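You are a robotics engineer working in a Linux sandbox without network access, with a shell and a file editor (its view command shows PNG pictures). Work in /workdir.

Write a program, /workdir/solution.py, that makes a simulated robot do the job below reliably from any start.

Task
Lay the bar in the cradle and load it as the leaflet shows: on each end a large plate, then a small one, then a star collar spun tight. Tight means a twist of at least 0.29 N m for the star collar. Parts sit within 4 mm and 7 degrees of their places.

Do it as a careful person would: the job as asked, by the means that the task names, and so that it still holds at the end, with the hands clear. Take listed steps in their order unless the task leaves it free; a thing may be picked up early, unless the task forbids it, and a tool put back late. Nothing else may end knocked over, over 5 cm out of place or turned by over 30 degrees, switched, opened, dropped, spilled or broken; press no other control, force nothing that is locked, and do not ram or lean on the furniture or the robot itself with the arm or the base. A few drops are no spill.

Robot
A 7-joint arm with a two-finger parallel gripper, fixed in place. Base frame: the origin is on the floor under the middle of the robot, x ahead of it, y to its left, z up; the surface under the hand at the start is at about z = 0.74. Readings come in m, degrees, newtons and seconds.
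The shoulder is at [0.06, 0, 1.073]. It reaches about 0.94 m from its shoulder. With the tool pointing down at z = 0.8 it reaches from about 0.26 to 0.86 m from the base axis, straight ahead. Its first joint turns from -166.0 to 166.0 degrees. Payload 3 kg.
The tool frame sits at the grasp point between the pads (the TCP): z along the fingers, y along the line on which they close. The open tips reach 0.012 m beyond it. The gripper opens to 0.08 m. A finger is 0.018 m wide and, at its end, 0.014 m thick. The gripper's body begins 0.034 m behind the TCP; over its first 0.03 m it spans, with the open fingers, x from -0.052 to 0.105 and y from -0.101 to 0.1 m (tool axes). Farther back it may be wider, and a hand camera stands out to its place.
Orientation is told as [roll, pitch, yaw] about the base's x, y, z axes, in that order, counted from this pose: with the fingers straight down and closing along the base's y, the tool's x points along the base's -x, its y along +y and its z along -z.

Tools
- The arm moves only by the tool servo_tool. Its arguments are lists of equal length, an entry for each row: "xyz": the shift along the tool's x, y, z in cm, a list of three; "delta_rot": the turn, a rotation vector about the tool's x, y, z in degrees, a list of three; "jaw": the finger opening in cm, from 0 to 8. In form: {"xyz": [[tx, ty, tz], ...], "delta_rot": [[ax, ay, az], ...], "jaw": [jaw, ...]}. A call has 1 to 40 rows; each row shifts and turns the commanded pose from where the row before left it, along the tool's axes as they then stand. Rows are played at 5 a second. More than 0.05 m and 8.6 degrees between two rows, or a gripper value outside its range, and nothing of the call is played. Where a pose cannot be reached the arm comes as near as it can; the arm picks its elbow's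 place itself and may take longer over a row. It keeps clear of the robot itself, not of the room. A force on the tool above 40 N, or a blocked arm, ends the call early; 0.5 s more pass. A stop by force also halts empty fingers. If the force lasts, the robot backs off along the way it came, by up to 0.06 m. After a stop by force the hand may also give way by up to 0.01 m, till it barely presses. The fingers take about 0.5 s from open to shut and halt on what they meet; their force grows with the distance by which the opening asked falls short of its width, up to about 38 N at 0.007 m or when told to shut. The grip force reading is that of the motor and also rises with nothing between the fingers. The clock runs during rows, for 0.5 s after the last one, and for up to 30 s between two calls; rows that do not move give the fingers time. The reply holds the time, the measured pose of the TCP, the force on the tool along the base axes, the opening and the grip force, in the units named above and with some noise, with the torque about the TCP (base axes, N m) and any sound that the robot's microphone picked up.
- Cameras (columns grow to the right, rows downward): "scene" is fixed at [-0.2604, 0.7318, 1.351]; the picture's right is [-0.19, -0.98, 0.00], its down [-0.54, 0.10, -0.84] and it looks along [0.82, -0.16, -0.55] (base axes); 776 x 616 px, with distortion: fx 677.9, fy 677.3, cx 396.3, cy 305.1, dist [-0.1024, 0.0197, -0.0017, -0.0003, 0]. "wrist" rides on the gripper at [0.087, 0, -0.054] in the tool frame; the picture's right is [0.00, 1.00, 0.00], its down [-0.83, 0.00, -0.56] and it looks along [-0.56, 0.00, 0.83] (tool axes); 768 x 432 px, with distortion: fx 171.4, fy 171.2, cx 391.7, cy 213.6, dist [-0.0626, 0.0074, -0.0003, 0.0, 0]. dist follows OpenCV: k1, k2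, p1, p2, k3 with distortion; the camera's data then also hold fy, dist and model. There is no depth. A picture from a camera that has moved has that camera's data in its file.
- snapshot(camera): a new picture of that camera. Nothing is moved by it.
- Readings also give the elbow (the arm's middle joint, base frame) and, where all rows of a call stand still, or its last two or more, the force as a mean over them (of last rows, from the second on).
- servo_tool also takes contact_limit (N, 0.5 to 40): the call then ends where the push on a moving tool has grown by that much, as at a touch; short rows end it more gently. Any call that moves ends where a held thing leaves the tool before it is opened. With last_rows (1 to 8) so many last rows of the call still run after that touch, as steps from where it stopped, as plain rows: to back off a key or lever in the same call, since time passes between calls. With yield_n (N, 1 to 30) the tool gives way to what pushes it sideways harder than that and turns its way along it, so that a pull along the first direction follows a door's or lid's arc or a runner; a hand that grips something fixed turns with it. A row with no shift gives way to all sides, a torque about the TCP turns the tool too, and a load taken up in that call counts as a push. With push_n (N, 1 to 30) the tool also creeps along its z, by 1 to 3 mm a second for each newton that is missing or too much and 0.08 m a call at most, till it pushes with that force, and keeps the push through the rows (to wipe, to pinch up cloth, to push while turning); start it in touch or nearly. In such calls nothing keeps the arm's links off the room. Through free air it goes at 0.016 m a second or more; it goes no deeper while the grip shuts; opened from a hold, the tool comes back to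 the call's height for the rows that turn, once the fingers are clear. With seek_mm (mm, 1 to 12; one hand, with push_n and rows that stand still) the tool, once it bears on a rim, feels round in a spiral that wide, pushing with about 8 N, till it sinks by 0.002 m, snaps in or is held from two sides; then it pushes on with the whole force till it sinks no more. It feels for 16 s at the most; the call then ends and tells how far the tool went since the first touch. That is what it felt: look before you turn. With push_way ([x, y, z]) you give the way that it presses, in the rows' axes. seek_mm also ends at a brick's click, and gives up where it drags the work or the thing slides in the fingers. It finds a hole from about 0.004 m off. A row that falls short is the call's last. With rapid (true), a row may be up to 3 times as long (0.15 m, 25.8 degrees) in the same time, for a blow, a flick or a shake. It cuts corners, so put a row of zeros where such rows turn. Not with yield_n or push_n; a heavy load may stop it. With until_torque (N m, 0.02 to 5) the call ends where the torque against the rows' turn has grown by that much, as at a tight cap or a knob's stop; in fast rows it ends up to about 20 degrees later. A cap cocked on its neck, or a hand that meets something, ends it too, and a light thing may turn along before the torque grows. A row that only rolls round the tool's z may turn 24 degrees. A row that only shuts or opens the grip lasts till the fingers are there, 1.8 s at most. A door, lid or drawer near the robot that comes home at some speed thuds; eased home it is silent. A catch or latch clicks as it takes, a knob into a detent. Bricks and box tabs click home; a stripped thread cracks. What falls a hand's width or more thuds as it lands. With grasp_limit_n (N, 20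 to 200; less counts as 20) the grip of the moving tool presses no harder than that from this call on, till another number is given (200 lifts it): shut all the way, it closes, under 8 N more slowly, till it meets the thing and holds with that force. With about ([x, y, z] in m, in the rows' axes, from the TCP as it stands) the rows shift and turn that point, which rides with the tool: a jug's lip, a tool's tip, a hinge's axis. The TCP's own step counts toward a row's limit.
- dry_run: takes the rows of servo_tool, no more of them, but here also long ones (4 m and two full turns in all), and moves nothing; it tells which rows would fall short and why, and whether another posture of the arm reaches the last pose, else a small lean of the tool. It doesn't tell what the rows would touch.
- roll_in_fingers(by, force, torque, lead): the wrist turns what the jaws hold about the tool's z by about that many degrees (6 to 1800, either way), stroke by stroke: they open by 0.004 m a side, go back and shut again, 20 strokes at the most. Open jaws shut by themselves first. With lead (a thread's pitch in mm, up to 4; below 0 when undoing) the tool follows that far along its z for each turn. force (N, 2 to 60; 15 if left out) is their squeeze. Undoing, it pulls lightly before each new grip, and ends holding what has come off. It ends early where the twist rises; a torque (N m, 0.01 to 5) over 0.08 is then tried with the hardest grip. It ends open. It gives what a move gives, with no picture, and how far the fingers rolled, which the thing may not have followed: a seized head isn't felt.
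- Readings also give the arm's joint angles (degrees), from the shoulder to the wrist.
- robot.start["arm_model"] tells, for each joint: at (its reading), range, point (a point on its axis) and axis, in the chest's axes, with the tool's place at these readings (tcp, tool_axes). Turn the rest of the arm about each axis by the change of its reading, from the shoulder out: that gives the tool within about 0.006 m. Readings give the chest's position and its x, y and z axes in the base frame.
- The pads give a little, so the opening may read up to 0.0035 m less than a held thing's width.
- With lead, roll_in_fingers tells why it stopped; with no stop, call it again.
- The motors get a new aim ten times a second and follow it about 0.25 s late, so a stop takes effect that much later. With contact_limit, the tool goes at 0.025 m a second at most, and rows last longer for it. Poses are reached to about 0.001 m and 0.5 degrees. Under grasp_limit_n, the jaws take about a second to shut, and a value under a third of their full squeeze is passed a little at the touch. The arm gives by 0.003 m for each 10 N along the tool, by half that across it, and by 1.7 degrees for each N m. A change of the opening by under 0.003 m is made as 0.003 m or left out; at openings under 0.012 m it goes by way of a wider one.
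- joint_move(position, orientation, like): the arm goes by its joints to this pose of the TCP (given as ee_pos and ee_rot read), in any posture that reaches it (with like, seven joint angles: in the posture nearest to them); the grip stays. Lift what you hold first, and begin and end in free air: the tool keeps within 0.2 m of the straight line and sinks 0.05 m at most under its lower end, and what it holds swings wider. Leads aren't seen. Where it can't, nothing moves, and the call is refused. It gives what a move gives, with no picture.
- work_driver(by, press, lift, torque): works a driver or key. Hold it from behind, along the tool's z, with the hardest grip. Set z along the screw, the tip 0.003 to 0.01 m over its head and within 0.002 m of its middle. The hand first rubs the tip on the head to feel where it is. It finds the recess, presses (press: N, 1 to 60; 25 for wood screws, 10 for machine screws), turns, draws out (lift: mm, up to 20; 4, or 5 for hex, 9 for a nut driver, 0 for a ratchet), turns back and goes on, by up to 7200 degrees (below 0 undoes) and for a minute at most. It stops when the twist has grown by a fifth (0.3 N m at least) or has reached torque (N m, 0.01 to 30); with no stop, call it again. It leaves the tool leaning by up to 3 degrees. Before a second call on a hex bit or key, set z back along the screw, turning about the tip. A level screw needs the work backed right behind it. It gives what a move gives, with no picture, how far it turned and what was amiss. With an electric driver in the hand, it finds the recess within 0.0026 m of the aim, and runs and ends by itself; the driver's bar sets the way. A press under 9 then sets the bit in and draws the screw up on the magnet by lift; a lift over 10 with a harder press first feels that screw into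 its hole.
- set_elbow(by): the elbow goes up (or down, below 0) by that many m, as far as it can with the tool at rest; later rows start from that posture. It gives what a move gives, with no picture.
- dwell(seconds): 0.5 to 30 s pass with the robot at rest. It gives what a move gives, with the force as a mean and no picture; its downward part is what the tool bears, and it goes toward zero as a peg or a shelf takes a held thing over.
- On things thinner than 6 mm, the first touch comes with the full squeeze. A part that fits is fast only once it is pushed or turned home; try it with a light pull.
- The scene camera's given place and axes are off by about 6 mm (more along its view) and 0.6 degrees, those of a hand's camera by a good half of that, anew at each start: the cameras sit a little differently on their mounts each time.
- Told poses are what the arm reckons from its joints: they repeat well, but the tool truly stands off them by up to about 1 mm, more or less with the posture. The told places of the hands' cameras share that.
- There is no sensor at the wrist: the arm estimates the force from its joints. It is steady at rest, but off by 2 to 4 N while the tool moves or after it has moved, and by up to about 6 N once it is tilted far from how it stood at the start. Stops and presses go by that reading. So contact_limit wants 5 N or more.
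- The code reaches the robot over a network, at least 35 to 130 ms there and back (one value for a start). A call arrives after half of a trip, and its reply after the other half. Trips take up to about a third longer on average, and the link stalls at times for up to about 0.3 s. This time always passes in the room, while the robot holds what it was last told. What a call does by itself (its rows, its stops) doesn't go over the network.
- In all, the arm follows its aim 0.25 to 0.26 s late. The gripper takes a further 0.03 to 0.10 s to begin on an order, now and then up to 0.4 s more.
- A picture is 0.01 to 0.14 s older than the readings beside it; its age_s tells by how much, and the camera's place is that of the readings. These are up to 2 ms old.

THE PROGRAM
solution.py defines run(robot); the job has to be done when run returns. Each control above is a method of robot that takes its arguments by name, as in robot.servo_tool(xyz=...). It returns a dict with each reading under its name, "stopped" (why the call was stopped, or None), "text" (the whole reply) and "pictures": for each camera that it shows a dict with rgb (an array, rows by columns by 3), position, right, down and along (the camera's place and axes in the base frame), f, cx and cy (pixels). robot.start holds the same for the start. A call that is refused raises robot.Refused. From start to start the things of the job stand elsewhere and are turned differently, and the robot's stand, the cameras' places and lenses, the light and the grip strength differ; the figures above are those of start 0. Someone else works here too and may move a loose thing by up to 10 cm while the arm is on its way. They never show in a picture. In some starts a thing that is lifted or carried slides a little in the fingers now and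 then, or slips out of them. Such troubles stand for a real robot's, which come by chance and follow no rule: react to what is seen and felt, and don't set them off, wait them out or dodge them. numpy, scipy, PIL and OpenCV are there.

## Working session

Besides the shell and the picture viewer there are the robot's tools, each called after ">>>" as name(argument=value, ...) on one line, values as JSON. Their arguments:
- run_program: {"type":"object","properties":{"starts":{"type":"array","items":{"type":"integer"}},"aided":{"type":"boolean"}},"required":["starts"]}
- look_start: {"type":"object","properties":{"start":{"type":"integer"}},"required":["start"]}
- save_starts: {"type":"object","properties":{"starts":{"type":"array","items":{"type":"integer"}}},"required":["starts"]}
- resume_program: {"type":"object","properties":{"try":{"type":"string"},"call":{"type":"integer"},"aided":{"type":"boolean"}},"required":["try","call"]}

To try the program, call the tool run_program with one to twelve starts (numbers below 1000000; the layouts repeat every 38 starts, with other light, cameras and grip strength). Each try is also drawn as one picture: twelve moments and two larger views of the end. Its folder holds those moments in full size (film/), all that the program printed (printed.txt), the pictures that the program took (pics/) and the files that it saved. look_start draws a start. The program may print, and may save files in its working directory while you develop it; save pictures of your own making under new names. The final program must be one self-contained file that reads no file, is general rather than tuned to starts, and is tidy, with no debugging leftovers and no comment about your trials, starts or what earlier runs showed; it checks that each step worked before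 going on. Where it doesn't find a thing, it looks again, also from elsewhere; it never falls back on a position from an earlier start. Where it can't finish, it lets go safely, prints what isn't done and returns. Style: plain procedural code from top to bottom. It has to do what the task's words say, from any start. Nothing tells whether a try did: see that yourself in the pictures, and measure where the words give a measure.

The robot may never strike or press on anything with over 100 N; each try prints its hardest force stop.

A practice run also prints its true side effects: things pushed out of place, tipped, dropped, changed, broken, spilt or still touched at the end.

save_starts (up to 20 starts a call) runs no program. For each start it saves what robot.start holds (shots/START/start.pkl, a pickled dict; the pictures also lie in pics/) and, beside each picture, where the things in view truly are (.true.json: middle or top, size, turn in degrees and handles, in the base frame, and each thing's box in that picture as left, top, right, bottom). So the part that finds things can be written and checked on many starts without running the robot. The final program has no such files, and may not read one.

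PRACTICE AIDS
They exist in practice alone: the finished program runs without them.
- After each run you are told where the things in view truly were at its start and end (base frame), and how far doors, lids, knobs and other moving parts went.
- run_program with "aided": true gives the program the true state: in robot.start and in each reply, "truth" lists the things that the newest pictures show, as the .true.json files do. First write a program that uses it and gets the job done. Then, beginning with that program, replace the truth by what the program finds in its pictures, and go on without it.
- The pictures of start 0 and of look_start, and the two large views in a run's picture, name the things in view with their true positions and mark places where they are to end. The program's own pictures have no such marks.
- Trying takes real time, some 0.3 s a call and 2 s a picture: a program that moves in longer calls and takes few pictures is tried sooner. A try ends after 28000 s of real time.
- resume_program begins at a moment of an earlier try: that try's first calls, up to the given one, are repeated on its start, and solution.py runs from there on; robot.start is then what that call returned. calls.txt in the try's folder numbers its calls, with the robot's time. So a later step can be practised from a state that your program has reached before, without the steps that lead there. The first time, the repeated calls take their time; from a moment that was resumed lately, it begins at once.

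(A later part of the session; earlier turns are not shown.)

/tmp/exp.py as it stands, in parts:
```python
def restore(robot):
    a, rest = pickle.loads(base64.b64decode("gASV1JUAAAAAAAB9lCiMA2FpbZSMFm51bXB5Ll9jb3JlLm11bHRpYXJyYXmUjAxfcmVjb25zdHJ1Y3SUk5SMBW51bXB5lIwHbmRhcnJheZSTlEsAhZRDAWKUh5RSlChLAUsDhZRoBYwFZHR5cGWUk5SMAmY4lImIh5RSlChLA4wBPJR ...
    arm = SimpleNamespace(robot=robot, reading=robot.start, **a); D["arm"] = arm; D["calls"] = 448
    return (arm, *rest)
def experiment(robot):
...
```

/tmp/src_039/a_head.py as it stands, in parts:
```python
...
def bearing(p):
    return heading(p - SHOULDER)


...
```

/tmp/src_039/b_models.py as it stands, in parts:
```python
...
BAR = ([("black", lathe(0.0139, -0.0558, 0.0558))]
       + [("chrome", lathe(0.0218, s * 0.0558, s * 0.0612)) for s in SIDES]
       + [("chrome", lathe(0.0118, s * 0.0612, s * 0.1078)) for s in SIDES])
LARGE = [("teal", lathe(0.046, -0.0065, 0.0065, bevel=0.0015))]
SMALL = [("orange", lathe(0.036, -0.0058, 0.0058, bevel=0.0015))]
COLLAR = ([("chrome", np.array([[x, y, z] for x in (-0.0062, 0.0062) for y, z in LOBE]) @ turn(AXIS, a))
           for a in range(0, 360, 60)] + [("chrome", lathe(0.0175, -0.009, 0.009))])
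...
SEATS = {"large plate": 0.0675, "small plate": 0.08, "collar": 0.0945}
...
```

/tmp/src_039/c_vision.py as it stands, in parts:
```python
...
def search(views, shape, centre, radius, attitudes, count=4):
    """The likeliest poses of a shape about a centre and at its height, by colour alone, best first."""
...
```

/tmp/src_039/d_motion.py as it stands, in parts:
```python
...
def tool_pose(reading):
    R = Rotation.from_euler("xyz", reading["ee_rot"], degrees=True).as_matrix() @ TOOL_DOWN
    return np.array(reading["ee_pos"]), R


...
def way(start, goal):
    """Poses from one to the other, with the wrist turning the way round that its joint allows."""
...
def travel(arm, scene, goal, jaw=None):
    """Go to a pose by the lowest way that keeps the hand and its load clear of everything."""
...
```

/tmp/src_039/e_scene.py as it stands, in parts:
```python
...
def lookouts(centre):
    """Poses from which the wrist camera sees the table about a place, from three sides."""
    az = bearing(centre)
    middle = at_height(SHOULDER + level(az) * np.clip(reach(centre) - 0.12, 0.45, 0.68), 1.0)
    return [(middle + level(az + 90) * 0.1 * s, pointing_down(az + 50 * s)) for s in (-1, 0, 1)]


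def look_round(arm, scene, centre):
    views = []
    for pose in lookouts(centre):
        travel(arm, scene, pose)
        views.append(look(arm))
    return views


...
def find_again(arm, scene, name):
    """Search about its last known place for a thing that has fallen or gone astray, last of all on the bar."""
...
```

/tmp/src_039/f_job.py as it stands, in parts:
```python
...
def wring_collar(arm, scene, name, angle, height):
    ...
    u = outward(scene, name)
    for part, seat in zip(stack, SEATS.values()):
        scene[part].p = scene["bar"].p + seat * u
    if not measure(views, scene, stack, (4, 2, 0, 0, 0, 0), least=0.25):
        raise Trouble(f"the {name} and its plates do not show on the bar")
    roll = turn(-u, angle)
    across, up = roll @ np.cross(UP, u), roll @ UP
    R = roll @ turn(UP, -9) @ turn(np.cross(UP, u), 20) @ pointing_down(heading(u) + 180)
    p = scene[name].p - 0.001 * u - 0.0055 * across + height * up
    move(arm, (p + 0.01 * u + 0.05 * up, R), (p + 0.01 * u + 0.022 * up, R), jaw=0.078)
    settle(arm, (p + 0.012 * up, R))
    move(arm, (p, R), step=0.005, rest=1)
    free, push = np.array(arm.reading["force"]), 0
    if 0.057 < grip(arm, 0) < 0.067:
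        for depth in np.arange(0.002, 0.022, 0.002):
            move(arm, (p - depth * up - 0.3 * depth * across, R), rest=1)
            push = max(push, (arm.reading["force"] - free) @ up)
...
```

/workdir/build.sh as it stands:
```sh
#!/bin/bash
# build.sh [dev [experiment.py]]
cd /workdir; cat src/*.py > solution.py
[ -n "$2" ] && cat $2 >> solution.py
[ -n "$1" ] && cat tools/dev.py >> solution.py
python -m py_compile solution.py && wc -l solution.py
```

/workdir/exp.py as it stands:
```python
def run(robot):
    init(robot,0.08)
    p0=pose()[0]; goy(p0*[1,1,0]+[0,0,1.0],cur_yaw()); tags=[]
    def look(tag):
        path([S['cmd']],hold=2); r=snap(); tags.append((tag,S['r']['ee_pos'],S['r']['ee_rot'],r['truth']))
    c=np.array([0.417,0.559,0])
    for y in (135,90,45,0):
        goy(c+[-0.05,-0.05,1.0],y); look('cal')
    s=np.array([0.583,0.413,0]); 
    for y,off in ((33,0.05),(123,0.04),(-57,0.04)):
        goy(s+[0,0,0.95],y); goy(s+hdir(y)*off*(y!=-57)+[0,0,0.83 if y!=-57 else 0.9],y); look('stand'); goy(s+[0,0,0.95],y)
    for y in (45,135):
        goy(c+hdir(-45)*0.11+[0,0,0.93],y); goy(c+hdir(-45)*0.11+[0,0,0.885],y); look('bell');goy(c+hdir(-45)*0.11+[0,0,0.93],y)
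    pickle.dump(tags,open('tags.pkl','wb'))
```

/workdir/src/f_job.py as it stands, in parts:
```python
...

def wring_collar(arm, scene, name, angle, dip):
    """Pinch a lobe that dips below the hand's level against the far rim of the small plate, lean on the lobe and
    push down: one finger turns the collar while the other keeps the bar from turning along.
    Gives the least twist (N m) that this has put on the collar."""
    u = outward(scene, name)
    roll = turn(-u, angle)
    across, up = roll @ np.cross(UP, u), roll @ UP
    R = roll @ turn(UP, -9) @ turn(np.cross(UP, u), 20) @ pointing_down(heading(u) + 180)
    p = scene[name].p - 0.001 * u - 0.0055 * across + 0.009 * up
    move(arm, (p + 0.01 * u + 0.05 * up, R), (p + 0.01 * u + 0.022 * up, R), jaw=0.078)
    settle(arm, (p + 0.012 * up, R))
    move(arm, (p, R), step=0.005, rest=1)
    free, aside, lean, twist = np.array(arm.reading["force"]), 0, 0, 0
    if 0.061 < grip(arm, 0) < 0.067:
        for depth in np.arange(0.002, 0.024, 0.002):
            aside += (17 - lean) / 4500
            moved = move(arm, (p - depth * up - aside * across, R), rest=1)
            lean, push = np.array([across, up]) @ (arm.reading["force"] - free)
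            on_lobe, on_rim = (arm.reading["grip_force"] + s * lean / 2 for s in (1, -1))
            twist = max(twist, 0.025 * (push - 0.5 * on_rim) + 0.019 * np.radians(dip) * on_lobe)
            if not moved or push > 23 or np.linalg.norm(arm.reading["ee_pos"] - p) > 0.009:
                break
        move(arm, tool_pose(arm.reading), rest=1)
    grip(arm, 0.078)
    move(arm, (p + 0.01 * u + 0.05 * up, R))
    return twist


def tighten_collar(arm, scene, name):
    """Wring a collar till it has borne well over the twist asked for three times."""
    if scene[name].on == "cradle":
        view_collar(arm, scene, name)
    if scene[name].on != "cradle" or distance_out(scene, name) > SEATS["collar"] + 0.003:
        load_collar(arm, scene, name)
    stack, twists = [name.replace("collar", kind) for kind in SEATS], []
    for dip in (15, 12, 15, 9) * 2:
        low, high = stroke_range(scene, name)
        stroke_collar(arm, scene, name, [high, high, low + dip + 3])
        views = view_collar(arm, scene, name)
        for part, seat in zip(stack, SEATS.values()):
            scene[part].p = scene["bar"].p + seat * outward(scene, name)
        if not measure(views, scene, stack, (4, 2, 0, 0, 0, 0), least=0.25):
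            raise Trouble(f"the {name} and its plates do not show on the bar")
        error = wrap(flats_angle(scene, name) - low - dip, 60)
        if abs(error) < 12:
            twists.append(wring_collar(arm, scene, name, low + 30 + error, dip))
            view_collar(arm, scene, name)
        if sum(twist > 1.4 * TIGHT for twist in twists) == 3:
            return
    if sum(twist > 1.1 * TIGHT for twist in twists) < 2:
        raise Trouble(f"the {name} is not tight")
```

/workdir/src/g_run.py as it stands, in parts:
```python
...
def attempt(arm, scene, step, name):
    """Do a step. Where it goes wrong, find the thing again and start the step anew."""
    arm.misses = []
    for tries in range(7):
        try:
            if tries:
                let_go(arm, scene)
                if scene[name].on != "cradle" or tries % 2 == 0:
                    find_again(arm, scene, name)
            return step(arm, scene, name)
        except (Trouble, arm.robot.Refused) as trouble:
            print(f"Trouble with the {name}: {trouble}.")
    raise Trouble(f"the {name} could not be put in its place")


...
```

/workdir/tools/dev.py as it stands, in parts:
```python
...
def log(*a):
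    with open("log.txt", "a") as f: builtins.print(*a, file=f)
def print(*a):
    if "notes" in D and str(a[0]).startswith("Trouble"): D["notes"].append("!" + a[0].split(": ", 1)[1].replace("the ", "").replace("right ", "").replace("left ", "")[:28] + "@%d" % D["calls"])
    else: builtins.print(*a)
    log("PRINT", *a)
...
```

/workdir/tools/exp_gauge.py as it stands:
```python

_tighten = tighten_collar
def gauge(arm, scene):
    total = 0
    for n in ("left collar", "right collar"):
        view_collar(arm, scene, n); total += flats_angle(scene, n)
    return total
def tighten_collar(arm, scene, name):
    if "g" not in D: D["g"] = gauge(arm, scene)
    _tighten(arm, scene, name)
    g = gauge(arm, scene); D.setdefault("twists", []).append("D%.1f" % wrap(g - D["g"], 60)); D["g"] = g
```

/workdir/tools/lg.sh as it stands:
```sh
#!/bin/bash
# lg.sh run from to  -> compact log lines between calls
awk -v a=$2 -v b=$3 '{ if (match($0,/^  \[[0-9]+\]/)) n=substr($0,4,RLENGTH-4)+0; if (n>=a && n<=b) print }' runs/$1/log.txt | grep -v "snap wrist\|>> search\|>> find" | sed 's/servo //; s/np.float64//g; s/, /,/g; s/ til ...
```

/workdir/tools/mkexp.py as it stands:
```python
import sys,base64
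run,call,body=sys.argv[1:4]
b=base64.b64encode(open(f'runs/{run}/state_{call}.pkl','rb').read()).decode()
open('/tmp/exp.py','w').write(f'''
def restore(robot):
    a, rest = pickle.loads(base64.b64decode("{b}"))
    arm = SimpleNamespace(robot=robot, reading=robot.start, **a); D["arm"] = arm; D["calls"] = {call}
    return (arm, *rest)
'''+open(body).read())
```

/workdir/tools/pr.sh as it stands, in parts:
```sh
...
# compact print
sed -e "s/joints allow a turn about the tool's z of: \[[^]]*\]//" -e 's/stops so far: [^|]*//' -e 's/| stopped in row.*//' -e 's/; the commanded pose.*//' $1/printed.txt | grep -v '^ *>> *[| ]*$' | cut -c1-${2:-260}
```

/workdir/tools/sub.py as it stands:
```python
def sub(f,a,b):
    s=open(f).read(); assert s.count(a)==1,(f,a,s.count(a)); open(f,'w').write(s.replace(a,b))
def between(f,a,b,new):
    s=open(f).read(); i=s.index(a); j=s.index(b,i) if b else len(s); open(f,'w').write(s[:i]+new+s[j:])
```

View /workdir/runs/050_start101/film.png

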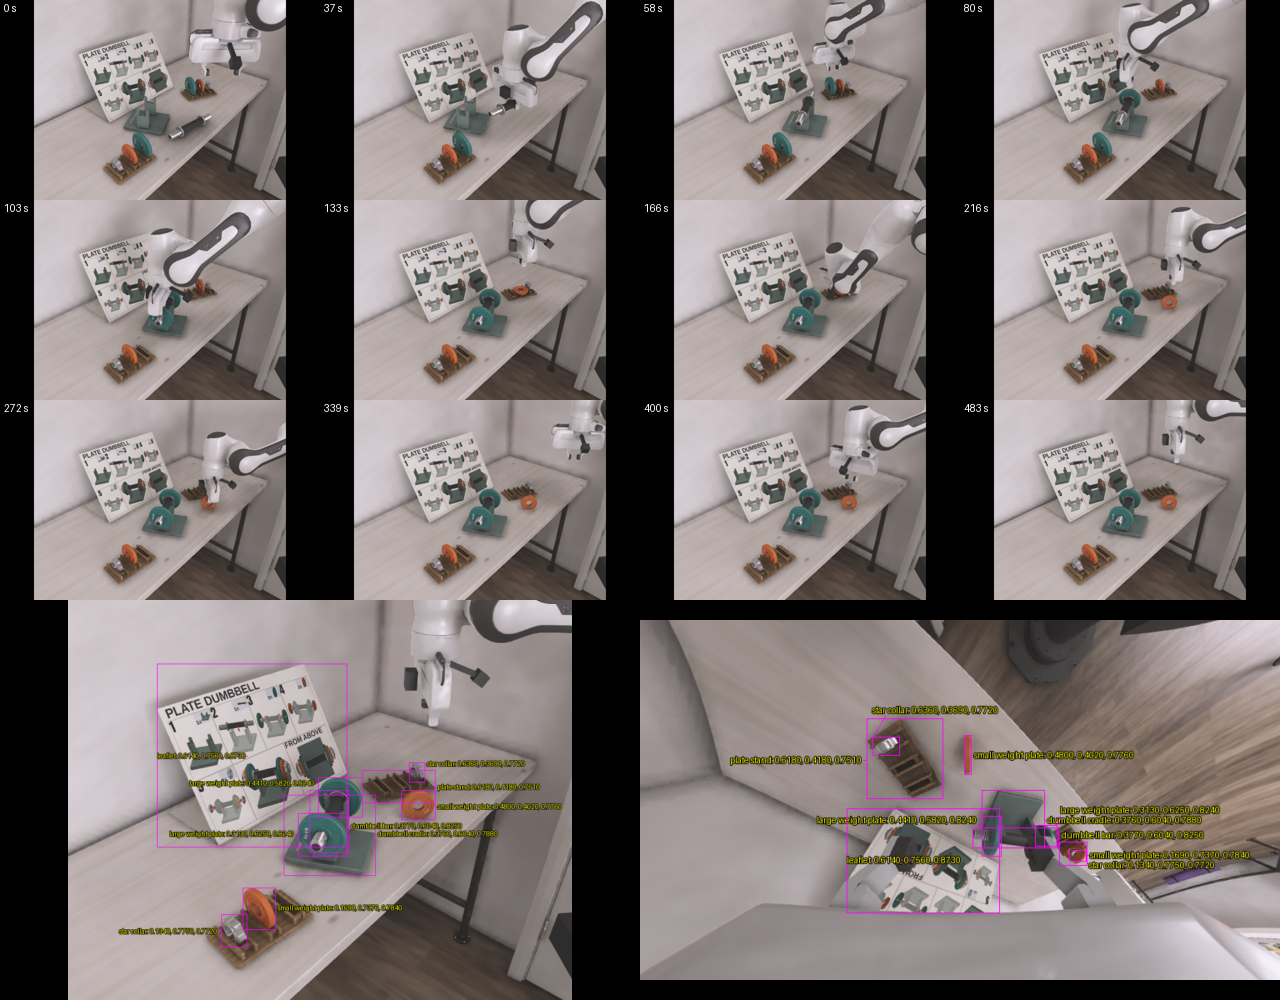

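```bash
cd /workdir && python - <<'E'
import re,glob,numpy as np
for d in sorted(glob.glob('runs/050_*')+glob.glob('runs/039_*')+glob.glob('runs/037_*')):
    Q=[];ctx=[];cur=''
    for l in open(d+'/log.txt'):
        if l.startswith('>>'): cur=l.split()[1]
        m=re.search(r' q (\[[^\]]*\])',l)
        if m: Q.append(eval(m.group(1)));ctx.append(cur)
    Q=np.array(Q); i=abs(Q[:,2]).argmax()
    print(d[5:],len(Q),'q1',Q[:,0].min(),Q[:,0].max(),'q2',Q[:,1].min(),'q3',Q[:,2].min(),Q[:,2].max(),ctx[i],'n>45',(abs(Q[:,2])>45).sum(),'n>35',(abs(Q[:,2])>35).sum(), 'oor',sum('out of reach' in l for l in open(d+'/log.txt')))
E
cat tools/wr2.py; cat tools/exp_drop.py; ls runs/050_start66/*.pkl; grep -n ">> tighten" runs/050_start66/log.txt
```

```text
037_start12 215 q1 0 68 q2 2 q3 -14 36 let_go n>45 0 n>35 1 oor 0
037_start15 74 q1 -4 57 q2 -8 q3 -16 51 look_round n>45 1 n>35 8 oor 0
037_start21 81 q1 34 63 q2 -1 q3 -30 7 look_round n>45 0 n>35 0 oor 0
037_start22 369 q1 -101 100 q2 -14 q3 -46 116 look_round n>45 113 n>35 169 oor 0
037_start24 74 q1 26 60 q2 8 q3 -8 36 look_round n>45 0 n>35 2 oor 0
037_start27 109 q1 -102 47 q2 -43 q3 -7 143 look_round n>45 17 n>35 27 oor 0
037_start28 345 q1 6 153 q2 2 q3 -86 48 look_round n>45 67 n>35 90 oor 1
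037_start29 121 q1 7 113 q2 -13 q3 -43 42 look_round n>45 0 n>35 6 oor 0
039_start13 746 q1 -5 122 q2 8 q3 -61 54 wring_collar n>45 232 n>35 321 oor 0
039_start30 719 q1 -7 109 q2 22 q3 -51 49 start_on_bar n>45 67 n>35 237 oor 0
039_start47 699 q1 6 126 q2 11 q3 -54 40 start_on_bar n>45 45 n>35 262 oor 0
039_start60 755 q1 2 129 q2 -8 q3 -81 32 let_go n>45 183 n>35 228 oor 0
039_start62 687 q1 -5 114 q2 15 q3 -55 48 wring_collar n>45 114 n>35 306 oor 0
039_start65 722 q1 2 114 q2 2 q3 -51 40 start_on_bar n>45 2 n>35 192 oor 1
039_start66 867 q1 -3 125 q2 16 q3 -59 60 stroke_collar n>45 249 n>35 398 oor 0
039_start67 714 q1 23 138 q2 -2 q3 -67 29 stroke_collar n>45 172 n>35 192 oor 0
039_start70 690 q1 -8 125 q2 -3 q3 -64 50 stroke_collar n>45 194 n>35 255 oor 0
039_start71 719 q1 10 125 q2 10 q3 -54 45 start_on_bar n>45 12 n>35 347 oor 0
039_start72 688 q1 3 113 q2 19 q3 -56 48 wring_collar n>45 81 n>35 324 oor 0
039_start74 698 q1 4 125 q2 9 q3 -59 48 wring_collar n>45 160 n>35 371 oor 0
050_start100 966 q1 -8 116 q2 16 q3 -57 48 stroke_collar n>45 70 n>35 413 oor 0
050_start101 171 q1 31 164 q2 -91 q3 -115 18 look_round n>45 108 n>35 109 oor 12
050_start102 735 q1 -1 138 q2 0 q3 -66 46 stroke_collar n>45 126 n>35 249 oor 0
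050_start103 729 q1 -10 112 q2 3 q3 -49 51 start_on_bar n>45 7 n>35 284 oor 0
050_start104 799 q1 -2 125 q2 16 q3 -56 58 stroke_collar n>45 149 n>35 315 oor 0
050_start105 827 q1 24 137 q2 -2 q3 -66 27 stroke_collar n>45 157 n>35 221 oor 0
050_start106 976 q1 -2 117 q2 20 q3 -58 49 stroke_collar n>45 195 n>35 417 oor 0
050_start107 907 q1 -22 93 q2 6 q3 -51 46 start_on_bar n>45 2 n>35 283 oor 0
050_start108 791 q1 -7 125 q2 2 q3 -64 49 stroke_collar n>45 264 n>35 332 oor 0
050_start60 768 q1 1 122 q2 -7 q3 -67 32 stroke_collar n>45 178 n>35 228 oor 0
050_start66 930 q1 4 107 q2 16 q3 -34 53 stroke_collar n>45 116 n>35 137 oor 0
050_start67 782 q1 19 136 q2 -2 q3 -67 32 stroke_collar n>45 135 n>35 247 oor 0
import re,sys,glob,numpy as np
from scipy.spatial.transform import Rotation as Ro
for r in sorted(glob.glob('runs/'+sys.argv[1]+'*')):
    L=open(r+'/log.txt').read().split('\n')
    for i,l in enumerate(L):
        if l.startswith('>> wring'):
            rows=[]; res=''
            for m in L[i+1:]:
                if m.startswith('<< wring') or m.startswith('PRINT'): res=m.split()[-1][:4]; break
                g=re.search(r'j([\d.]+) t\d+ p \[(.*?)\] \[(.*?)\] F \[(.*?)\] w ([\d.]+) ([\d.]+)',m)
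                if g: rows.append((float(g[1]),np.array(eval(g[2])),np.array(eval(g[4])),float(g[5]),float(g[6]),eval(g[3])))
            ks=[j for j,x in enumerate(rows) if x[0]==0]
            if not ks: continue
            k=ks[0]; R=Ro.from_euler('xyz',rows[k-1][5],degrees=True).as_matrix()@np.diag([-1,1,-1])
            a=np.radians(float(l.split()[4])); h=np.arctan2(R[1,0],R[0,0])
            # tool axes -> bar axes
            A=Ro.from_rotvec([0,0,-9],degrees=True).as_matrix()@Ro.from_rotvec([0,20,0],degrees=True).as_matrix()@Ro.from_rotvec([0,0,180],degrees=True).as_matrix()@np.diag([-1,1,-1])
            B=R@A.T
            S=[rows[j] for j in ks[:-1] or ks]; F=np.array([(x[2]-rows[k-1][2])@B for x in S]); P=np.array([(x[1]-rows[k-1][1])@B for x in S])*1e3
            f=lambda v:' '.join('%.0f'%x for x in v)
            if len(sys.argv)>2:
                print(r[-7:].strip('_'),l.split()[2][0],'a%.0f G%.0f'%(np.degrees(a),S[0][4]),res,'pre',f((rows[k-1][2]-rows[0][2])@B),'w',f([x[3]*1e4-600 for x in S[::3]]))
                print('     F ax',f(F[::2,0]),'| lat',f(F[:,1]),'| up',f(F[:,2]),'\n     P ax',f(P[::2,0]),'| lat',f(P[:,1]),'| up',f(P[:,2]))
            else:
                j=F[:,2].argmax(); print(r[-7:].strip('_'),l.split()[2][0],'a%.0f G%.0f'%(np.degrees(a),S[0][4]),res,'w%.0f'%(S[0][3]*1e4-600),'F',f(F[j]),'lift %.0f end'%P[0,2],f(P[-1]))


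DROP = {"armed": False}
_line_up = line_up
def line_up(arm, scene, name, goal, freedom):
    if not DROP["armed"]: return _line_up(arm, scene, name, goal, freedom)
    DROP["armed"] = False
    poses = way(arm.aim, goal())
    k = int(DROP["rng"].integers(1, len(poses)))
    (p, R), rows, jaws = arm.aim, [], []
    for i, (g, A) in enumerate(poses[:k + 2]):
        rows.append(((100 * R.T @ (g - p)).round(2).tolist(), Rotation.from_matrix(R.T @ A).as_rotvec(degrees=True).round(2).tolist()))
        p, R = g, A
        jaws.append(0 if i < k else 100 * (arm.reading["width"] + 0.012))
    rows += [([0, 0, 0], [0, 0, 0])] * 2; jaws += [100 * (arm.reading["width"] + 0.012)] * 2
    arm.reading = arm.robot.servo_tool(xyz=[r[0] for r in rows[:40]], delta_rot=[r[1] for r in rows[:40]], jaw=jaws[:40])
    arm.aim = tool_pose(arm.reading); arm.jaw = jaws[-1] / 100
    scene[name].p, scene[name].on = arm.aim[0], None
    raise Trouble("forced %d/%d" % (k, len(poses)))
def short_collar(arm, scene, name):
    if scene[name].on != "cradle": start_collar(arm, scene, name)
    view_end(arm, scene, name); distance_out(arm, scene, name)
    stroke_collar(arm, scene, name, [stroke_range(scene, name)[1]] * 3)
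def experiment(robot):
    arm = SimpleNamespace(robot=robot, reading=robot.start, aim=tool_pose(robot.start), jaw=0.08,
                          shift=np.zeros(3), hold=None, taken=None, misses=[])
    scene = survey(arm)
    DROP["rng"] = np.random.default_rng(int(1e5 * abs(scene["bar"].p[0])))
    steps = [(lay_bar, "bar")] + [(short_collar if kind == "collar" else load_plate, f"{side} {kind}") for kind in SEATS for side in ("right", "left")]
    result = []
    for step, name in steps:
        DROP["armed"] = name != "bar" or DROP["rng"].random() < 0.5; D["notes"] = []
        try: attempt(arm, scene, step, name); ok = "ok"
        except Trouble as t: ok = "FAILED"
        builtins.print(name, ok, " ".join(D["notes"]))
        if ok != "ok": break
runs/050_start66/fits.pkl
runs/050_start66/state_102.pkl
runs/050_start66/state_123.pkl
runs/050_start66/state_144.pkl
runs/050_start66/state_356.pkl
runs/050_start66/state_40.pkl
runs/050_start66/state_568.pkl
runs/050_start66/state_6.pkl
runs/050_start66/state_86.pkl
runs/050_start66/state_869.pkl
716:>> tighten_collar right collar call 568
1113:>> tighten_collar left collar call 869
```

```bash
cd /workdir && cp -r src /tmp/src_050 && python - <<'E'
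exec(open('tools/sub.py').read())
sub('src/e_scene.py','''def look_round(arm, scene, centre):
    views = []
    for pose in lookouts(centre):
        travel(arm, scene, pose)
''','''def look_round(arm, scene, centre):
    views = []
    for pose in lookouts(centre):
        if abs(arm.reading["joint angles"][2]) > 25:
            arm.reading = arm.robot.set_elbow(by=0.3)
        travel(arm, scene, pose)
''')
sub('src/f_job.py','def wring_collar(arm, scene, name, angle, dip):','def wring_collar(arm, scene, name, angle, dip, height):')
sub('src/f_job.py','- 0.0055 * across + 0.009 * up','- 0.0055 * across + height * up')
sub('src/f_job.py','''    stack, twists = [name.replace("collar", kind) for kind in SEATS], []
    for dip in (15, 12, 15, 9) * 2:''','''    stack, twists = [name.replace("collar", kind) for kind in SEATS], []
    for dip in (15, 12, 15, 9) * 3:''')
sub('src/f_job.py','''            twists.append(wring_collar(arm, scene, name, low + 30 + error, dip))
''','''            height = 0.009 - 0.0015 * min(twists.count(0), 2)
            twists.append(wring_collar(arm, scene, name, low + 30 + error, dip, height))
''')
E
cat > /tmp/body.py <<'E'
def experiment(robot):
    arm, scene, name = restore(robot)
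    find_again(arm, scene, name)
    attempt(arm, scene, load_plate, name)
E
python tools/mkexp.py 050_start101 88 /tmp/body.py && ./build.sh dev /tmp/exp.py
```

```text
1315 solution.py
```

>>> resume_program(try="050_start101", call=88, aided=true)

```text
start 101: the program ran to its end; ended at 212 s after 15 calls; force stops 0; side effects: none; picture: runs/051_start101/film.png
truly, at the start (base frame, m): dumbbell cradle middle [0.395, 0.679, 0.788], turned 162.0 degrees; dumbbell bar middle [0.335, 0.506, 0.762], turned -145.0 degrees; large weight plate middle [0.201, 0.696, 0.794], turned 41.0 degrees; small weight plate middle [0.169, 0.737, 0.784], turned -139.0 degrees; large weight plate middle [0.602, 0.468, 0.794], turned -160.0 degrees; small weight plate middle [0.617, 0.418, 0.784], turned 20.0 degrees; star collar middle [0.134, 0.775, 0.772], turned 125.0 degrees; star collar middle [0.636, 0.37, 0.772], turned -76.0 degrees; plate stand middle [0.169, 0.736, 0.751], turned -49.0 degrees
truly, at the end (base frame, m): dumbbell cradle middle [0.376, 0.604, 0.788], turned 162.0 degrees; dumbbell bar middle [0.377, 0.604, 0.825], turned -109.0 degrees; large weight plate middle [0.313, 0.625, 0.824], turned 71.0 degrees; small weight plate middle [0.169, 0.737, 0.784], turned -139.0 degrees; large weight plate middle [0.441, 0.582, 0.824], turned -109.0 degrees; small weight plate middle [0.478, 0.402, 0.776], turned -94.0 degrees; star collar middle [0.134, 0.775, 0.772], turned -55.0 degrees; star collar middle [0.636, 0.369, 0.772], turned 111.0 degrees; plate stand middle [0.618, 0.418, 0.751], turned -70.0 degrees; leaflet middle [0.614, 0.756, 0.873], turned -45.0 degrees
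30, in experiment
    find_again(arm, scene, name)
    ~~~~~~~~~~^^^^^^^^^^^^^^^^^^
  File "solution.py", line 1298, in g
    r = f(*a, **k)
  File "solution.py", line 691, in find_again
    seen, p, R = any_pose(views, thing.shape, place, solids_of(rest, but=["leaflet"]), seeds)
                 ~~~~~~~~^^^^^^^^^^^^^^^^^^^^^^^^^^^^^^^^^^^^^^^^^^^^^^^^^^^^^^^^^^^^^^^^^^^^
  File "solution.py", line 1280, in any_pose
    t = truth_of({id(BAR): "bar", id(LARGE): "a large plate", id(SMALL): "a small plate", id(COLLAR): "a collar"}[id(shape)], p)
                 ~~~~~~~~~~~~~~~~~~~~~~~~~~~~~~~~~~~~~~~~~~~~~~~~~~~~~~~~~~~~~~~~~~~~~~~~~~~~~~~~~~~~~~~~~~~~~~~~^^^^^^^^^^^
KeyError: 140216380449344

calls 103 real 45
```

```bash
cd /workdir && python - <<'E'
exec(open('tools/sub.py').read())
sub('tools/mkexp.py','''    return (arm, *rest)''','''    for n, t in rest[0].items():
        t.shape = {{"bar": BAR, "large plate": LARGE, "small plate": SMALL, "collar": COLLAR}}.get(n.split(" ", 1)[-1], t.shape)
    return (arm, *rest)''')
E
tools/lg.sh 051_start101 0 112 260; python tools/mkexp.py 050_start101 88 /tmp/body.py && ./build.sh dev /tmp/exp.py
```

```text
>> look_round call 88
  [89] set_e n0 j0.0 t184 p [0.4443,0.4066,0.8947] [0.3,65.3,174.5] F [1.2,-1.5,2.3] w 0.0768 0.1 q [94,23,-36,132,-93,45,-31]  out of reach,approached as far as the arm can: row 1
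  [90] n31 j7.7 t191 p [0.4608,0.248,1.0003] [0.0,0.1,-5.8] F [0.1,1.1,-0.9] w 0.0768 0.1 q [76,-10,-44,138,-9,50,45]  
  [92] set_e n0 j0.0 t192 p [0.4608,0.248,1.0002] [0.0,0.1,-5.8] F [0.1,1.1,-0.9] w 0.0768 0.2 q [76,-10,-44,138,-10,50,45]  out of reach,approached as far as the arm can: row 1
  [93] n11 j7.7 t195 p [0.3931,0.3201,0.9997] [-0.3,0.0,43.4] F [0.1,-0.5,-0.9] w 0.0768 0.0 q [87,-12,-43,140,-11,50,9]  
  [95] set_e n0 j0.0 t196 p [0.3931,0.3201,0.9997] [-0.2,0.0,43.4] F [0.2,-0.4,-0.9] w 0.0768 0.1 q [87,-12,-43,140,-11,50,9]  out of reach,approached as far as the arm can: row 1
  [96] n11 j7.7 t199 p [0.3218,0.391,1.0006] [0.0,-0.1,94.3] F [1.4,-0.7,-0.5] w 0.0768 0.1 q [99,-11,-43,139,-10,50,-31]  
  [98] n22 j7.7 t204 p [0.4849,0.4046,0.8991] [-0.1,0.1,-36.6] F [-0.6,0.3,1.8] w 0.0768 0.0 q [91,30,-49,118,32,46,59]  
  [100] n15 j7.7 t208 p [0.4847,0.4052,0.9006] [0.1,0.1,43.5] F [-1.1,0.1,0.0] w 0.0768 0.1 q [79,24,-36,118,21,44,-14]  
  [102] n15 j7.7 t212 p [0.4846,0.4045,0.8999] [-0.1,0.1,123.9] F [0.1,-0.1,1.9] w 0.0768 0.0 q [65,21,-22,119,12,42,-88]  
PRINT 30,in experiment
    find_again(arm,scene,name)
    ~~~~~~~~~~^^^^^^^^^^^^^^^^^^
  File "solution.py",line 1298,in g
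    r = f(*a,**k)
  File "solution.py",line 691,in find_again
    seen,p,R = any_pose(views,thing.shape,place,solids_of(rest,but=["leaflet"]),seeds)
                 ~~~~~~~~^^^^^^^^^^^^^^^^^^^^^^^^^^^^^^^^^^^^^^^^^^^^^^^^^^^^^^^^^^^^^^^^^^^^
  File "solution.py",line 1280,in any_pose
    t = truth_of({id(BAR): "bar",id(LARGE): "a large plate",id(SMALL): "a small plate",id(COLLAR): "a collar"}[id(shape)],p)
                 ~~~~~~~~~~~~~~~~~~~~~~~~~~~~~~~~~~~~~~~~~~~~~~~~~~~~~~~~~~~~~~~~~~~~~~~~~~~~~~~~~~~~~~~~~~~~~~~~^^^^^^^^^^^
KeyError: 140216380449344

PRINT calls 103 real 45
1317 solution.py
```

>>> resume_program(try="050_start101", call=88, aided=true)

```text
start 101: the program ran to its end; ended at 249 s after 36 calls; force stops 0; side effects: none; picture: runs/052_start101/film.png
truly, at the start (base frame, m): dumbbell cradle middle [0.395, 0.679, 0.788], turned 162.0 degrees; dumbbell bar middle [0.335, 0.506, 0.762], turned -145.0 degrees; large weight plate middle [0.201, 0.696, 0.794], turned 41.0 degrees; small weight plate middle [0.169, 0.737, 0.784], turned -139.0 degrees; large weight plate middle [0.602, 0.468, 0.794], turned -160.0 degrees; small weight plate middle [0.617, 0.418, 0.784], turned 20.0 degrees; star collar middle [0.134, 0.775, 0.772], turned 125.0 degrees; star collar middle [0.636, 0.37, 0.772], turned -76.0 degrees; plate stand middle [0.169, 0.736, 0.751], turned -49.0 degrees
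truly, at the end (base frame, m): dumbbell cradle middle [0.376, 0.604, 0.788], turned 162.0 degrees; dumbbell bar middle [0.376, 0.604, 0.825], turned -109.0 degrees; large weight plate middle [0.312, 0.626, 0.824], turned 71.0 degrees; small weight plate middle [0.169, 0.737, 0.784], turned -139.0 degrees; large weight plate middle [0.44, 0.582, 0.824], turned -109.0 degrees; small weight plate middle [0.451, 0.578, 0.824], turned -109.0 degrees; star collar middle [0.134, 0.775, 0.772], turned -55.0 degrees; star collar middle [0.636, 0.369, 0.772], turned 111.0 degrees; leaflet middle [0.614, 0.756, 0.873], turned -45.0 degrees; plate stand middle [0.618, 0.418, 0.751], turned -70.0 degrees; plate stand middle [0.169, 0.736, 0.751], turned -49.0 degrees
calls 124 real 103
```

```bash
cd /workdir && python - <<'E'
exec(open('tools/sub.py').read())
sub('src/e_scene.py','''    views = []
    for pose in lookouts(centre):
        if abs(arm.reading["joint angles"][2]) > 25:
            arm.reading = arm.robot.set_elbow(by=0.3)
        travel(arm, scene, pose)
''','''    """Look at a place from three sides. An elbow that has swung aside is brought back up on the way."""
    views = []
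    if abs(arm.reading["joint angles"][2]) > 40:
        arm.reading = arm.robot.set_elbow(by=0.3)
    for pose in lookouts(centre):
        travel(arm, scene, pose)
        if abs(arm.reading["joint angles"][2]) > 55:
            arm.reading = arm.robot.joint_move(position=arm.reading["ee_pos"], orientation=arm.reading["ee_rot"],
                                               like=[bearing(pose[0]), 10, 0, 120, 0, 55, 0])
            arm.aim = tool_pose(arm.reading)
''')
E
python tools/mkexp.py 050_start101 112 /tmp/body.py && ./build.sh dev /tmp/exp.py
```

```text
1322 solution.py
```

>>> resume_program(try="050_start101", call=112, aided=true)

```text
start 101: the program ran to its end; ended at 361 s after 59 calls; force stops 0; side effects: none; picture: runs/053_start101/film.png
truly, at the start (base frame, m): dumbbell cradle middle [0.395, 0.679, 0.788], turned 162.0 degrees; dumbbell bar middle [0.335, 0.506, 0.762], turned -145.0 degrees; large weight plate middle [0.201, 0.696, 0.794], turned 41.0 degrees; small weight plate middle [0.169, 0.737, 0.784], turned -139.0 degrees; large weight plate middle [0.602, 0.468, 0.794], turned -160.0 degrees; small weight plate middle [0.617, 0.418, 0.784], turned 20.0 degrees; star collar middle [0.134, 0.775, 0.772], turned 125.0 degrees; star collar middle [0.636, 0.37, 0.772], turned -76.0 degrees; plate stand middle [0.169, 0.736, 0.751], turned -49.0 degrees
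truly, at the end (base frame, m): dumbbell cradle middle [0.376, 0.604, 0.788], turned 162.0 degrees; dumbbell bar middle [0.376, 0.604, 0.825], turned -109.0 degrees; large weight plate middle [0.312, 0.626, 0.824], turned 71.0 degrees; small weight plate middle [0.169, 0.737, 0.784], turned -139.0 degrees; large weight plate middle [0.44, 0.582, 0.824], turned -108.0 degrees; small weight plate middle [0.452, 0.578, 0.824], turned 72.0 degrees; star collar middle [0.134, 0.775, 0.772], turned -55.0 degrees; star collar middle [0.636, 0.369, 0.772], turned 111.0 degrees; leaflet middle [0.614, 0.756, 0.873], turned -45.0 degrees; plate stand middle [0.618, 0.418, 0.751], turned -70.0 degrees; plate stand middle [0.169, 0.736, 0.751], turned -49.0 degrees
calls 171 real 200
```

```bash
cd /workdir && tools/lg.sh 053_start101 0 130 260
```

```text
>> look_round call 112
  [113] set_e n0 j0.0 t237 p [0.4778,0.4019,0.9194] [0.4,-0.4,85.9] F [0.4,-0.3,-0.5] w 0.0279 0.1 q [162,-38,-113,118,-44,54,-14]  out of reach,approached as far as the arm can: row 1
  [114] n17 j2.8 t241 p [0.4609,0.2471,1.0003] [-0.2,0.0,-6.1] F [-0.7,0.6,3.1] w 0.0279 0.0 q [101,-20,-68,138,-24,53,55]  
  [115] joint n0 j0.0 t245 p [0.4605,0.2472,1.0007] [-0.1,-0.2,-6.3] F [1.0,-1.4,3.0] w 0.0279 0.0 q [0,-9,31,139,6,49,34]  
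  [117] n11 j2.8 t248 p [0.3913,0.3192,1.0003] [0.0,0.1,44.0] F [-0.7,-1.8,-1.1] w 0.0279 0.0 q [11,-11,32,141,8,49,-6]  
  [119] n11 j2.8 t251 p [0.3206,0.3913,0.9995] [0.2,0.1,94.1] F [0.5,-2.7,2.6] w 0.0279 0.0 q [22,-9,34,139,7,49,-43]  
  [121] n23 j2.8 t257 p [0.5236,0.3847,0.9005] [0.2,0.1,-40.2] F [-1.8,-0.7,1.2] w 0.0279 0.1 q [22,23,19,116,-10,43,87]  
  [123] n15 j2.8 t261 p [0.5232,0.3851,0.8998] [0.0,0.0,39.7] F [-0.4,0.3,-0.1] w 0.0279 0.1 q [10,25,31,115,-18,44,12]  
  [125] n15 j2.8 t265 p [0.5234,0.3848,0.9002] [0.1,0.3,119.7] F [-0.3,1.2,0.4] w 0.0279 0.1 q [-3,30,45,114,-30,47,-61]  
POSE 0.80 [0.531  0.3923 0.7446] true (array([-0.,-1.,-1.]),180)
>> load_plate right small plate call 126
>> take right small plate 0.8245 call 126
CHOOSE right small plate None cost 131 hand 22.0 fingers 2.4 stretch 0.213 roll 6 lean 15
  [127] n14 j8.0 t273 p [0.5311,0.3915,0.8946] [0.4,-15.3,44.9] F [-0.4,-0.4,0.9] w 0.0799 0.0 q [10,24,29,124,-22,21,10]  
MEASURE#0 True 0.82 moved 0.6 right small plate err ax -0.1 lat -0.1 z -0.2 yaw -4.0
  [129] n5 j8.0 t278 p [0.5233,0.3858,0.7949] [0.1,-14.9,45.0] F [0.0,0.0,2.8] w 0.0799 0.0 q [20,35,16,123,-32,11,18]  
  [130] n2 j8.0 t279 p [0.5242,0.3856,0.7951] [0.1,-14.9,45.0] F [0.5,-0.3,2.4] w 0.0799 0.1 q [19,35,16,123,-32,11,18]  
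```

```bash
cd /workdir && cat tools/exp_gauge.py > /tmp/body.py && cat >> /tmp/body.py <<'E'
def experiment(robot):
    arm, scene, name = restore(robot)
    attempt(arm, scene, tighten_collar, name)
E
python tools/mkexp.py 050_start66 568 /tmp/body.py && ./build.sh dev /tmp/exp.py
```

```text
1332 solution.py
```

>>> resume_program(try="050_start66", call=568, aided=true)

```text
start 66: the program ran to its end; ended at 1904 s after 494 calls; force stops 0; side effects: none; picture: runs/054_start66/film.png
truly, at the start (base frame, m): dumbbell cradle middle [0.39, 0.665, 0.788], turned -155.0 degrees; dumbbell bar middle [0.284, 0.543, 0.762], turned -131.0 degrees; large weight plate middle [0.142, 0.729, 0.794], turned 25.0 degrees; small weight plate middle [0.123, 0.778, 0.784], turned -155.0 degrees; large weight plate middle [0.514, 0.478, 0.794], turned -116.0 degrees; small weight plate middle [0.559, 0.452, 0.784], turned 63.0 degrees; star collar middle [0.101, 0.825, 0.772], turned 108.0 degrees; star collar middle [0.606, 0.43, 0.772], turned -33.0 degrees
truly, at the end (base frame, m): dumbbell cradle middle [0.376, 0.622, 0.788], turned 170.0 degrees; dumbbell bar middle [0.374, 0.622, 0.825], turned 79.0 degrees; large weight plate middle [0.308, 0.635, 0.824], turned 79.0 degrees; small weight plate middle [0.296, 0.637, 0.824], turned 79.0 degrees; large weight plate middle [0.441, 0.61, 0.825], turned 79.0 degrees; small weight plate middle [0.453, 0.608, 0.825], turned 79.0 degrees; star collar middle [0.282, 0.64, 0.825], turned -101.0 degrees; star collar middle [0.467, 0.604, 0.825], turned 79.0 degrees; leaflet middle [0.58, 0.773, 0.873], turned -47.0 degrees; plate stand middle [0.56, 0.453, 0.751], turned -26.0 degrees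; plate stand middle [0.122, 0.777, 0.751], turned -65.0 degrees
calls 1062 real 2050 r0.00 r0.41 r0.32 r0.34 r0.38 r0.39 r0.00 r0.28 r0.40 r0.28 r0.28 r0.35 D3.0
```

```bash
cd /workdir && python tools/wr2.py 054_start66 v
```

```text
start66 r a-15 G22 0 pre 1 0 -1 w 0
     F ax -1 | lat -8 | up 5 
     P ax 1 | lat -2 | up 1
start66 r a-21 G22 0.41 pre 4 1 2 w 36 35 35 35
     F ax -2 -1 -2 -1 -2 | lat -3 5 9 12 12 15 14 14 15 18 | up 2 3 4 8 12 12 14 16 19 12 
     P ax -0 -0 0 1 1 | lat -1 -1 -1 -2 -2 -2 -2 -2 -2 -2 | up -0 -0 -0 -0 -1 -2 -3 -4 -5 -9
start66 r a-16 G22 0.32 pre -1 0 -0 w 23 21 25 19
     F ax 0 2 -0 1 2 4 | lat -3 2 9 12 11 14 14 17 16 16 17 | up 0 1 3 7 11 12 13 10 13 14 10 
     P ax -0 1 1 1 2 2 | lat -1 -2 -3 -3 -3 -3 -3 -4 -4 -4 -4 | up -0 -0 -0 -0 -1 -1 -2 -6 -7 -8 -12
start66 r a-19 G22 0.33 pre -1 1 -2 w 42 40 42 42
     F ax 3 2 0 1 2 | lat -2 4 8 11 12 12 15 15 15 19 | up -1 2 5 9 12 14 16 15 17 12 
     P ax 0 0 1 1 2 | lat -1 -2 -2 -3 -3 -3 -3 -3 -3 -3 | up -1 -0 -0 -0 -1 -1 -3 -4 -5 -9
start66 r a-20 G23 0.38 pre 1 1 1 w 35 31 29 31
     F ax 1 -1 -0 0 0 2 | lat -4 3 7 12 12 14 14 15 16 15 18 | up -1 2 4 7 10 10 11 12 15 17 13 
     P ax -0 0 1 1 1 2 | lat -1 -1 -2 -2 -3 -3 -3 -3 -3 -3 -3 | up 0 0 0 0 -1 -2 -3 -5 -5 -6 -10
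start66 r a-17 G22 0.38 pre 0 1 0 w 27 21 19 21
     F ax 1 1 1 0 0 2 | lat -1 4 9 11 13 15 13 17 15 18 17 | up 1 3 4 6 10 11 15 16 18 13 14 
     P ax 0 1 1 2 2 3 | lat -1 -1 -2 -2 -2 -2 -2 -2 -2 -2 -2 | up 0 0 0 0 0 -1 -2 -2 -3 -7 -9
start66 r a-24 G22 0 pre 1 0 -1 w -7
     F ax 0 | lat -10 | up 8 
     P ax 2 | lat -3 | up 3
start66 r a-19 G23 0.27 pre 1 0 0 w 46 42 38 25
     F ax -0 -0 -1 -2 2 | lat -4 3 9 13 13 13 13 18 17 17 | up -1 3 4 6 9 13 15 11 12 11 
     P ax 1 1 1 1 2 | lat -1 -2 -3 -3 -3 -3 -2 -3 -3 -3 | up 0 0 0 0 -0 -1 -2 -5 -7 -9
start66 r a-28 G22 0.39 pre 1 0 -1 w 27 23 23
     F ax -0 -0 -1 0 4 | lat -3 2 6 10 12 14 15 14 20 | up 2 4 7 10 12 12 14 18 11 
     P ax 0 0 1 2 3 | lat -1 -1 -1 -2 -3 -3 -3 -3 -3 | up -0 -0 -0 -0 -1 -3 -4 -4 -9
start66 r a-22 G22 0.27 pre -0 0 2 w 48 44 42 31
     F ax -1 -2 -3 0 0 | lat -3 4 8 10 12 15 18 16 15 16 | up -0 3 7 9 12 14 10 13 12 9 
     P ax 0 1 1 2 3 | lat -1 -1 -2 -2 -2 -3 -3 -3 -2 -3 | up -0 -0 0 1 0 -1 -4 -4 -7 -10
start66 r a-23 G22 0.28 pre -0 0 -0 w 31 27 25 19
     F ax 1 -1 -0 -0 1 | lat -4 3 7 10 13 15 13 16 15 16 | up -1 1 5 8 9 11 13 10 12 12 
     P ax 0 1 1 2 2 | lat -2 -2 -3 -3 -3 -4 -4 -4 -4 -4 | up -0 -0 -0 -0 -1 -2 -3 -7 -7 -9
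start66 r a-22 G22 0.34 pre 1 2 1 w 25 25 21 19
     F ax 0 2 1 -0 4 | lat -3 4 8 10 12 15 14 16 19 17 | up 2 4 6 9 11 12 16 17 13 13 
     P ax 0 0 1 1 2 | lat -1 -1 -2 -2 -2 -2 -2 -2 -3 -3 | up -0 -0 -0 -0 -2 -2 -3 -4 -8 -9
```

```bash
cd /workdir && sed -i 's/for dip in (15, 12, 15, 9) \* 3:/for dip in (15, 12, 15, 9) * 2:/' src/f_job.py && ls runs | cut -d_ -f1 | sort | uniq -c | awk '$1>3' | tr '\n' ' '; echo; for d in runs/03[3-9]_* runs/050_*; do if grep -q "Trouble\|Stopped" $d/printed.txt 2>/dev/null; then echo "$d: $(grep "Trouble\|Stopped" $d/printed.txt | sed 's/Trouble with the //; s/; the commanded.*//; s/stopped in row//' | cut -c1-70 | tr '\n' '|' | cut -c1-400)"; fi; done; echo; for d in runs/037_*; do echo "$d: $(grep -v '^calls' $d/printed.txt | tr '\n' '|' | cut -c1-700)"; done
```

```text
     12 026      12 032      12 034       6 035      12 036       8 037      12 038      12 039      12 050 
runs/033_start2:     raise Trouble(f"the {base} was not found")|<run_path>.Trouble: the cradle was not found|
runs/038_start13: right small plate: the right small plate slipped out of the fingers.|right small plate: the right small plate slipped out of the fingers.|right small plate: the right small plate slipped out of the fingers.|right small plate: the place is out of reach.|right small plate: the place is out of reach.|right small plate: the place is out of reach.|right small plate: the place is out of reach.|Stopped: 
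runs/038_start2: right collar: the cradle could not be pinned down.|right collar: the cradle could not be pinned down.|
runs/038_start30: Stopped: the cradle, the bar and both stands were not all found. Not d|
runs/039_start60: left small plate: the left small plate slipped out of the fingers.|
runs/039_start65: left large plate: the left large plate slipped out of the fingers.|right small plate:  9: the held thing left the tool|right collar: the right collar slipped out of the fingers.|left collar: the left collar slipped out of the fingers.|
runs/039_start70: left large plate: the left large plate slipped out of the fingers.|left small plate:  11: the held thing left the tool|
runs/039_start71: left small plate: the left small plate slipped out of the fingers.|
runs/050_start101: right small plate:  5: the held thing left the tool|right small plate: the place is out of reach.|right small plate: the place is out of reach.|right small plate: the place is out of reach.|right small plate: the place is out of reach.|right small plate: the place is out of reach.|right small plate: the place is out of reach.|Stopped: the right small plate could not be put in its place. Not done|
runs/050_start106: right large plate: the right large plate slipped out of the fingers.|
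runs/050_start60: right collar: the right collar slipped out of the fingers.|

runs/037_start12: bar ok !forced 1/7.@23 [0.60 z20 t90 r0.60 e2]|right large plate ok !forced 4/7.@60 [0.69 z44 t90 r0.72 e2]|left large plate ok !forced 4/7.@97 [0.68 z45 t90 r0.70 e2]|right small plate ok !forced 3/9.@134 [0.76 z17 t22 r0.73 e2]|left small plate ok !forced 2/8.@176 [0.62 z43 t90 r0.73 e2]|right collar FAILED !forced 19/25.@218 [0.59 z5 t1 r0.83 e4] !fingers met something on the@236 [0.58 z5 t1 r0.83 e4] !fingers met something on the@254 [0.58 z5 t5 r0.83 e4] !fingers met something on the@272 [0.59 z5 t5 r0.83 e4] !fingers met something on the@290 [0.60 z5 t5 r0.83 e4] !fingers met something on the@308|
runs/037_start15: bar FAILED !forced 5/8.@23 [0.23 z33 t61 r0.61 e29] [0.57 z29 t83 r0.60 e1] !fingers met something on the@46 [0.57 z31 t84 r0.60 e2] !fingers met something on the@64 [0.59 z30 t83 r0.60 e2] !fingers met something on the@82 [0.56 z30 t84 r0.60 e1] !fingers met something on the@100 [0.57 z30 t83 r0.60 e1] !fingers met something on the@118|
runs/037_start21: bar ok |right large plate FAILED !forced 4/5.@30 [0.26 z63 t72 r0.64 e32] [0.70 z45 t90 r0.65 e2] !fingers met something on the@54 [0.72 z45 t90 r0.65 e2] !fingers met something on the@72 [0.71 z45 t90 r0.65 e2] !fingers met something on the@90 [0.70 z44 t90 r0.65 e2] !fingers met something on the@108 [0.72 z45 t90 r0.65 e2] !fingers met something on the@126|
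runs/037_start22: bar ok |right large plate ok !forced 2/5.@48 [0.68 z12 t6 r0.58 e1] !stopped in row 3: held thing@69 [0.77 z21 t19 r0.58 e1] [0.73 z8 t3 r0.54 e2] !fingers met something on the@112 [0.74 z7 t3 r0.54 e2] !fingers met something on the@130 [0.73 z7 t3 r0.54 e2] [0.77 z8 t3 r0.50 e2] [0.73 z45 t89 r0.50 e1]|left large plate ok !forced 7/8.@215 [0.25 z91 t84 r0.56 e143] [0.77 z8 t3 r0.58 e2] [0.70 z45 t90 r0.53 e1]|right small plate ok !forced 2/6.@282 [0.76 z29 t1 r0.62 e1]|left small plate ok !forced 4/9.@324 [0.63 z38 t90 r0.63 e1]|right collar ok !forced 6/25.@366 [0.74 z32 t7 r0.69 e2]|left collar ok !forced 4/25.@451 [0.57 z33 t55 r0.68 e1]|
runs/037_start24: bar FAILED !forced 6/9.@32 [0.51 z27 t84 r0.69 e3] !fingers met something on the@49 [0.55 z28 t84 r0.69 e2] !fingers met something on the@66 [0.54 z27 t84 r0.69 e3] !fingers met something on the@83 [0.53 z27 t84 r0.69 e3] !fingers met something on the@100 [0.54 z27 t84 r0.69 e3] !fingers met something on the@117|
runs/037_start27: bar ok |right large plate FAILED !forced 2/5.@45 [0.67 z5 t2 r0.65 e1] !fingers met something on the@63 [0.66 z5 t2 r0.65 e2] !stopped in row 3: held thing@84 [0.69 z9 t7 r0.69 e3] !fingers met something on the@103 [0.71 z8 t7 r0.68 e3] !fingers met something on the@121 [0.70 z9 t7 r0.69 e3] [0.71 z12 t12 r0.61 e2] !fingers met something on the@163|
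runs/037_start28: bar ok !forced 6/7.@32 [0.63 z95 t76 r0.74 e1]|right large plate ok !forced 4/5.@69 [0.26 z48 t86 r0.67 e107] [0.65 z45 t90 r0.77 e1]|left large plate ok !forced 7/8.@118 [0.26 z53 t69 r0.67 e29] [0.64 z46 t90 r0.67 e2]|right small plate ok !forced 6/7.@161 [0.31 z80 t85 r0.69 e75] [0.61 z36 t90 r0.72 e2]|left small plate ok !forced 3/8.@209 [0.74 z18 t20 r0.71 e1]|right collar ok !forced 23/29.@251 [0.48 z8 t4 r0.70 e3]|left collar FAILED !forced 19/21.@306 [0.45 z12 t26 r0.65 e2] !fingers met something on the@323 [0.40 z12 t15 r0.65 e3] [0.33 z31 t77 r0.46 e257] [0.32 z85 t81 r0.67 e75] [0.42 z13 t24 r0.65 e2] [0.40 z81 t89 r0.68 e73] [0.28 z23 t68 r0.81 e126] [0.44 z13 t27 r0.65 e1] !fing
runs/037_start29: bar ok !forced 4/8.@23 [0.59 z29 t83 r0.58 e2] !bar does not show in hand.@51 [0.58 z28 t83 r0.58 e2]|right large plate FAILED !forced 3/7.@91 [0.64 z14 t12 r0.60 e1] !fingers met something on the@109 [0.64 z14 t14 r0.60 e3] !fingers met something on the@127 [0.65 z12 t11 r0.60 e4] !fingers met something on the@145 [0.65 z14 t12 r0.60 e2] !fingers met something on the@163 [0.66 z11 t9 r0.60 e5] !fingers met something on the@181|
```

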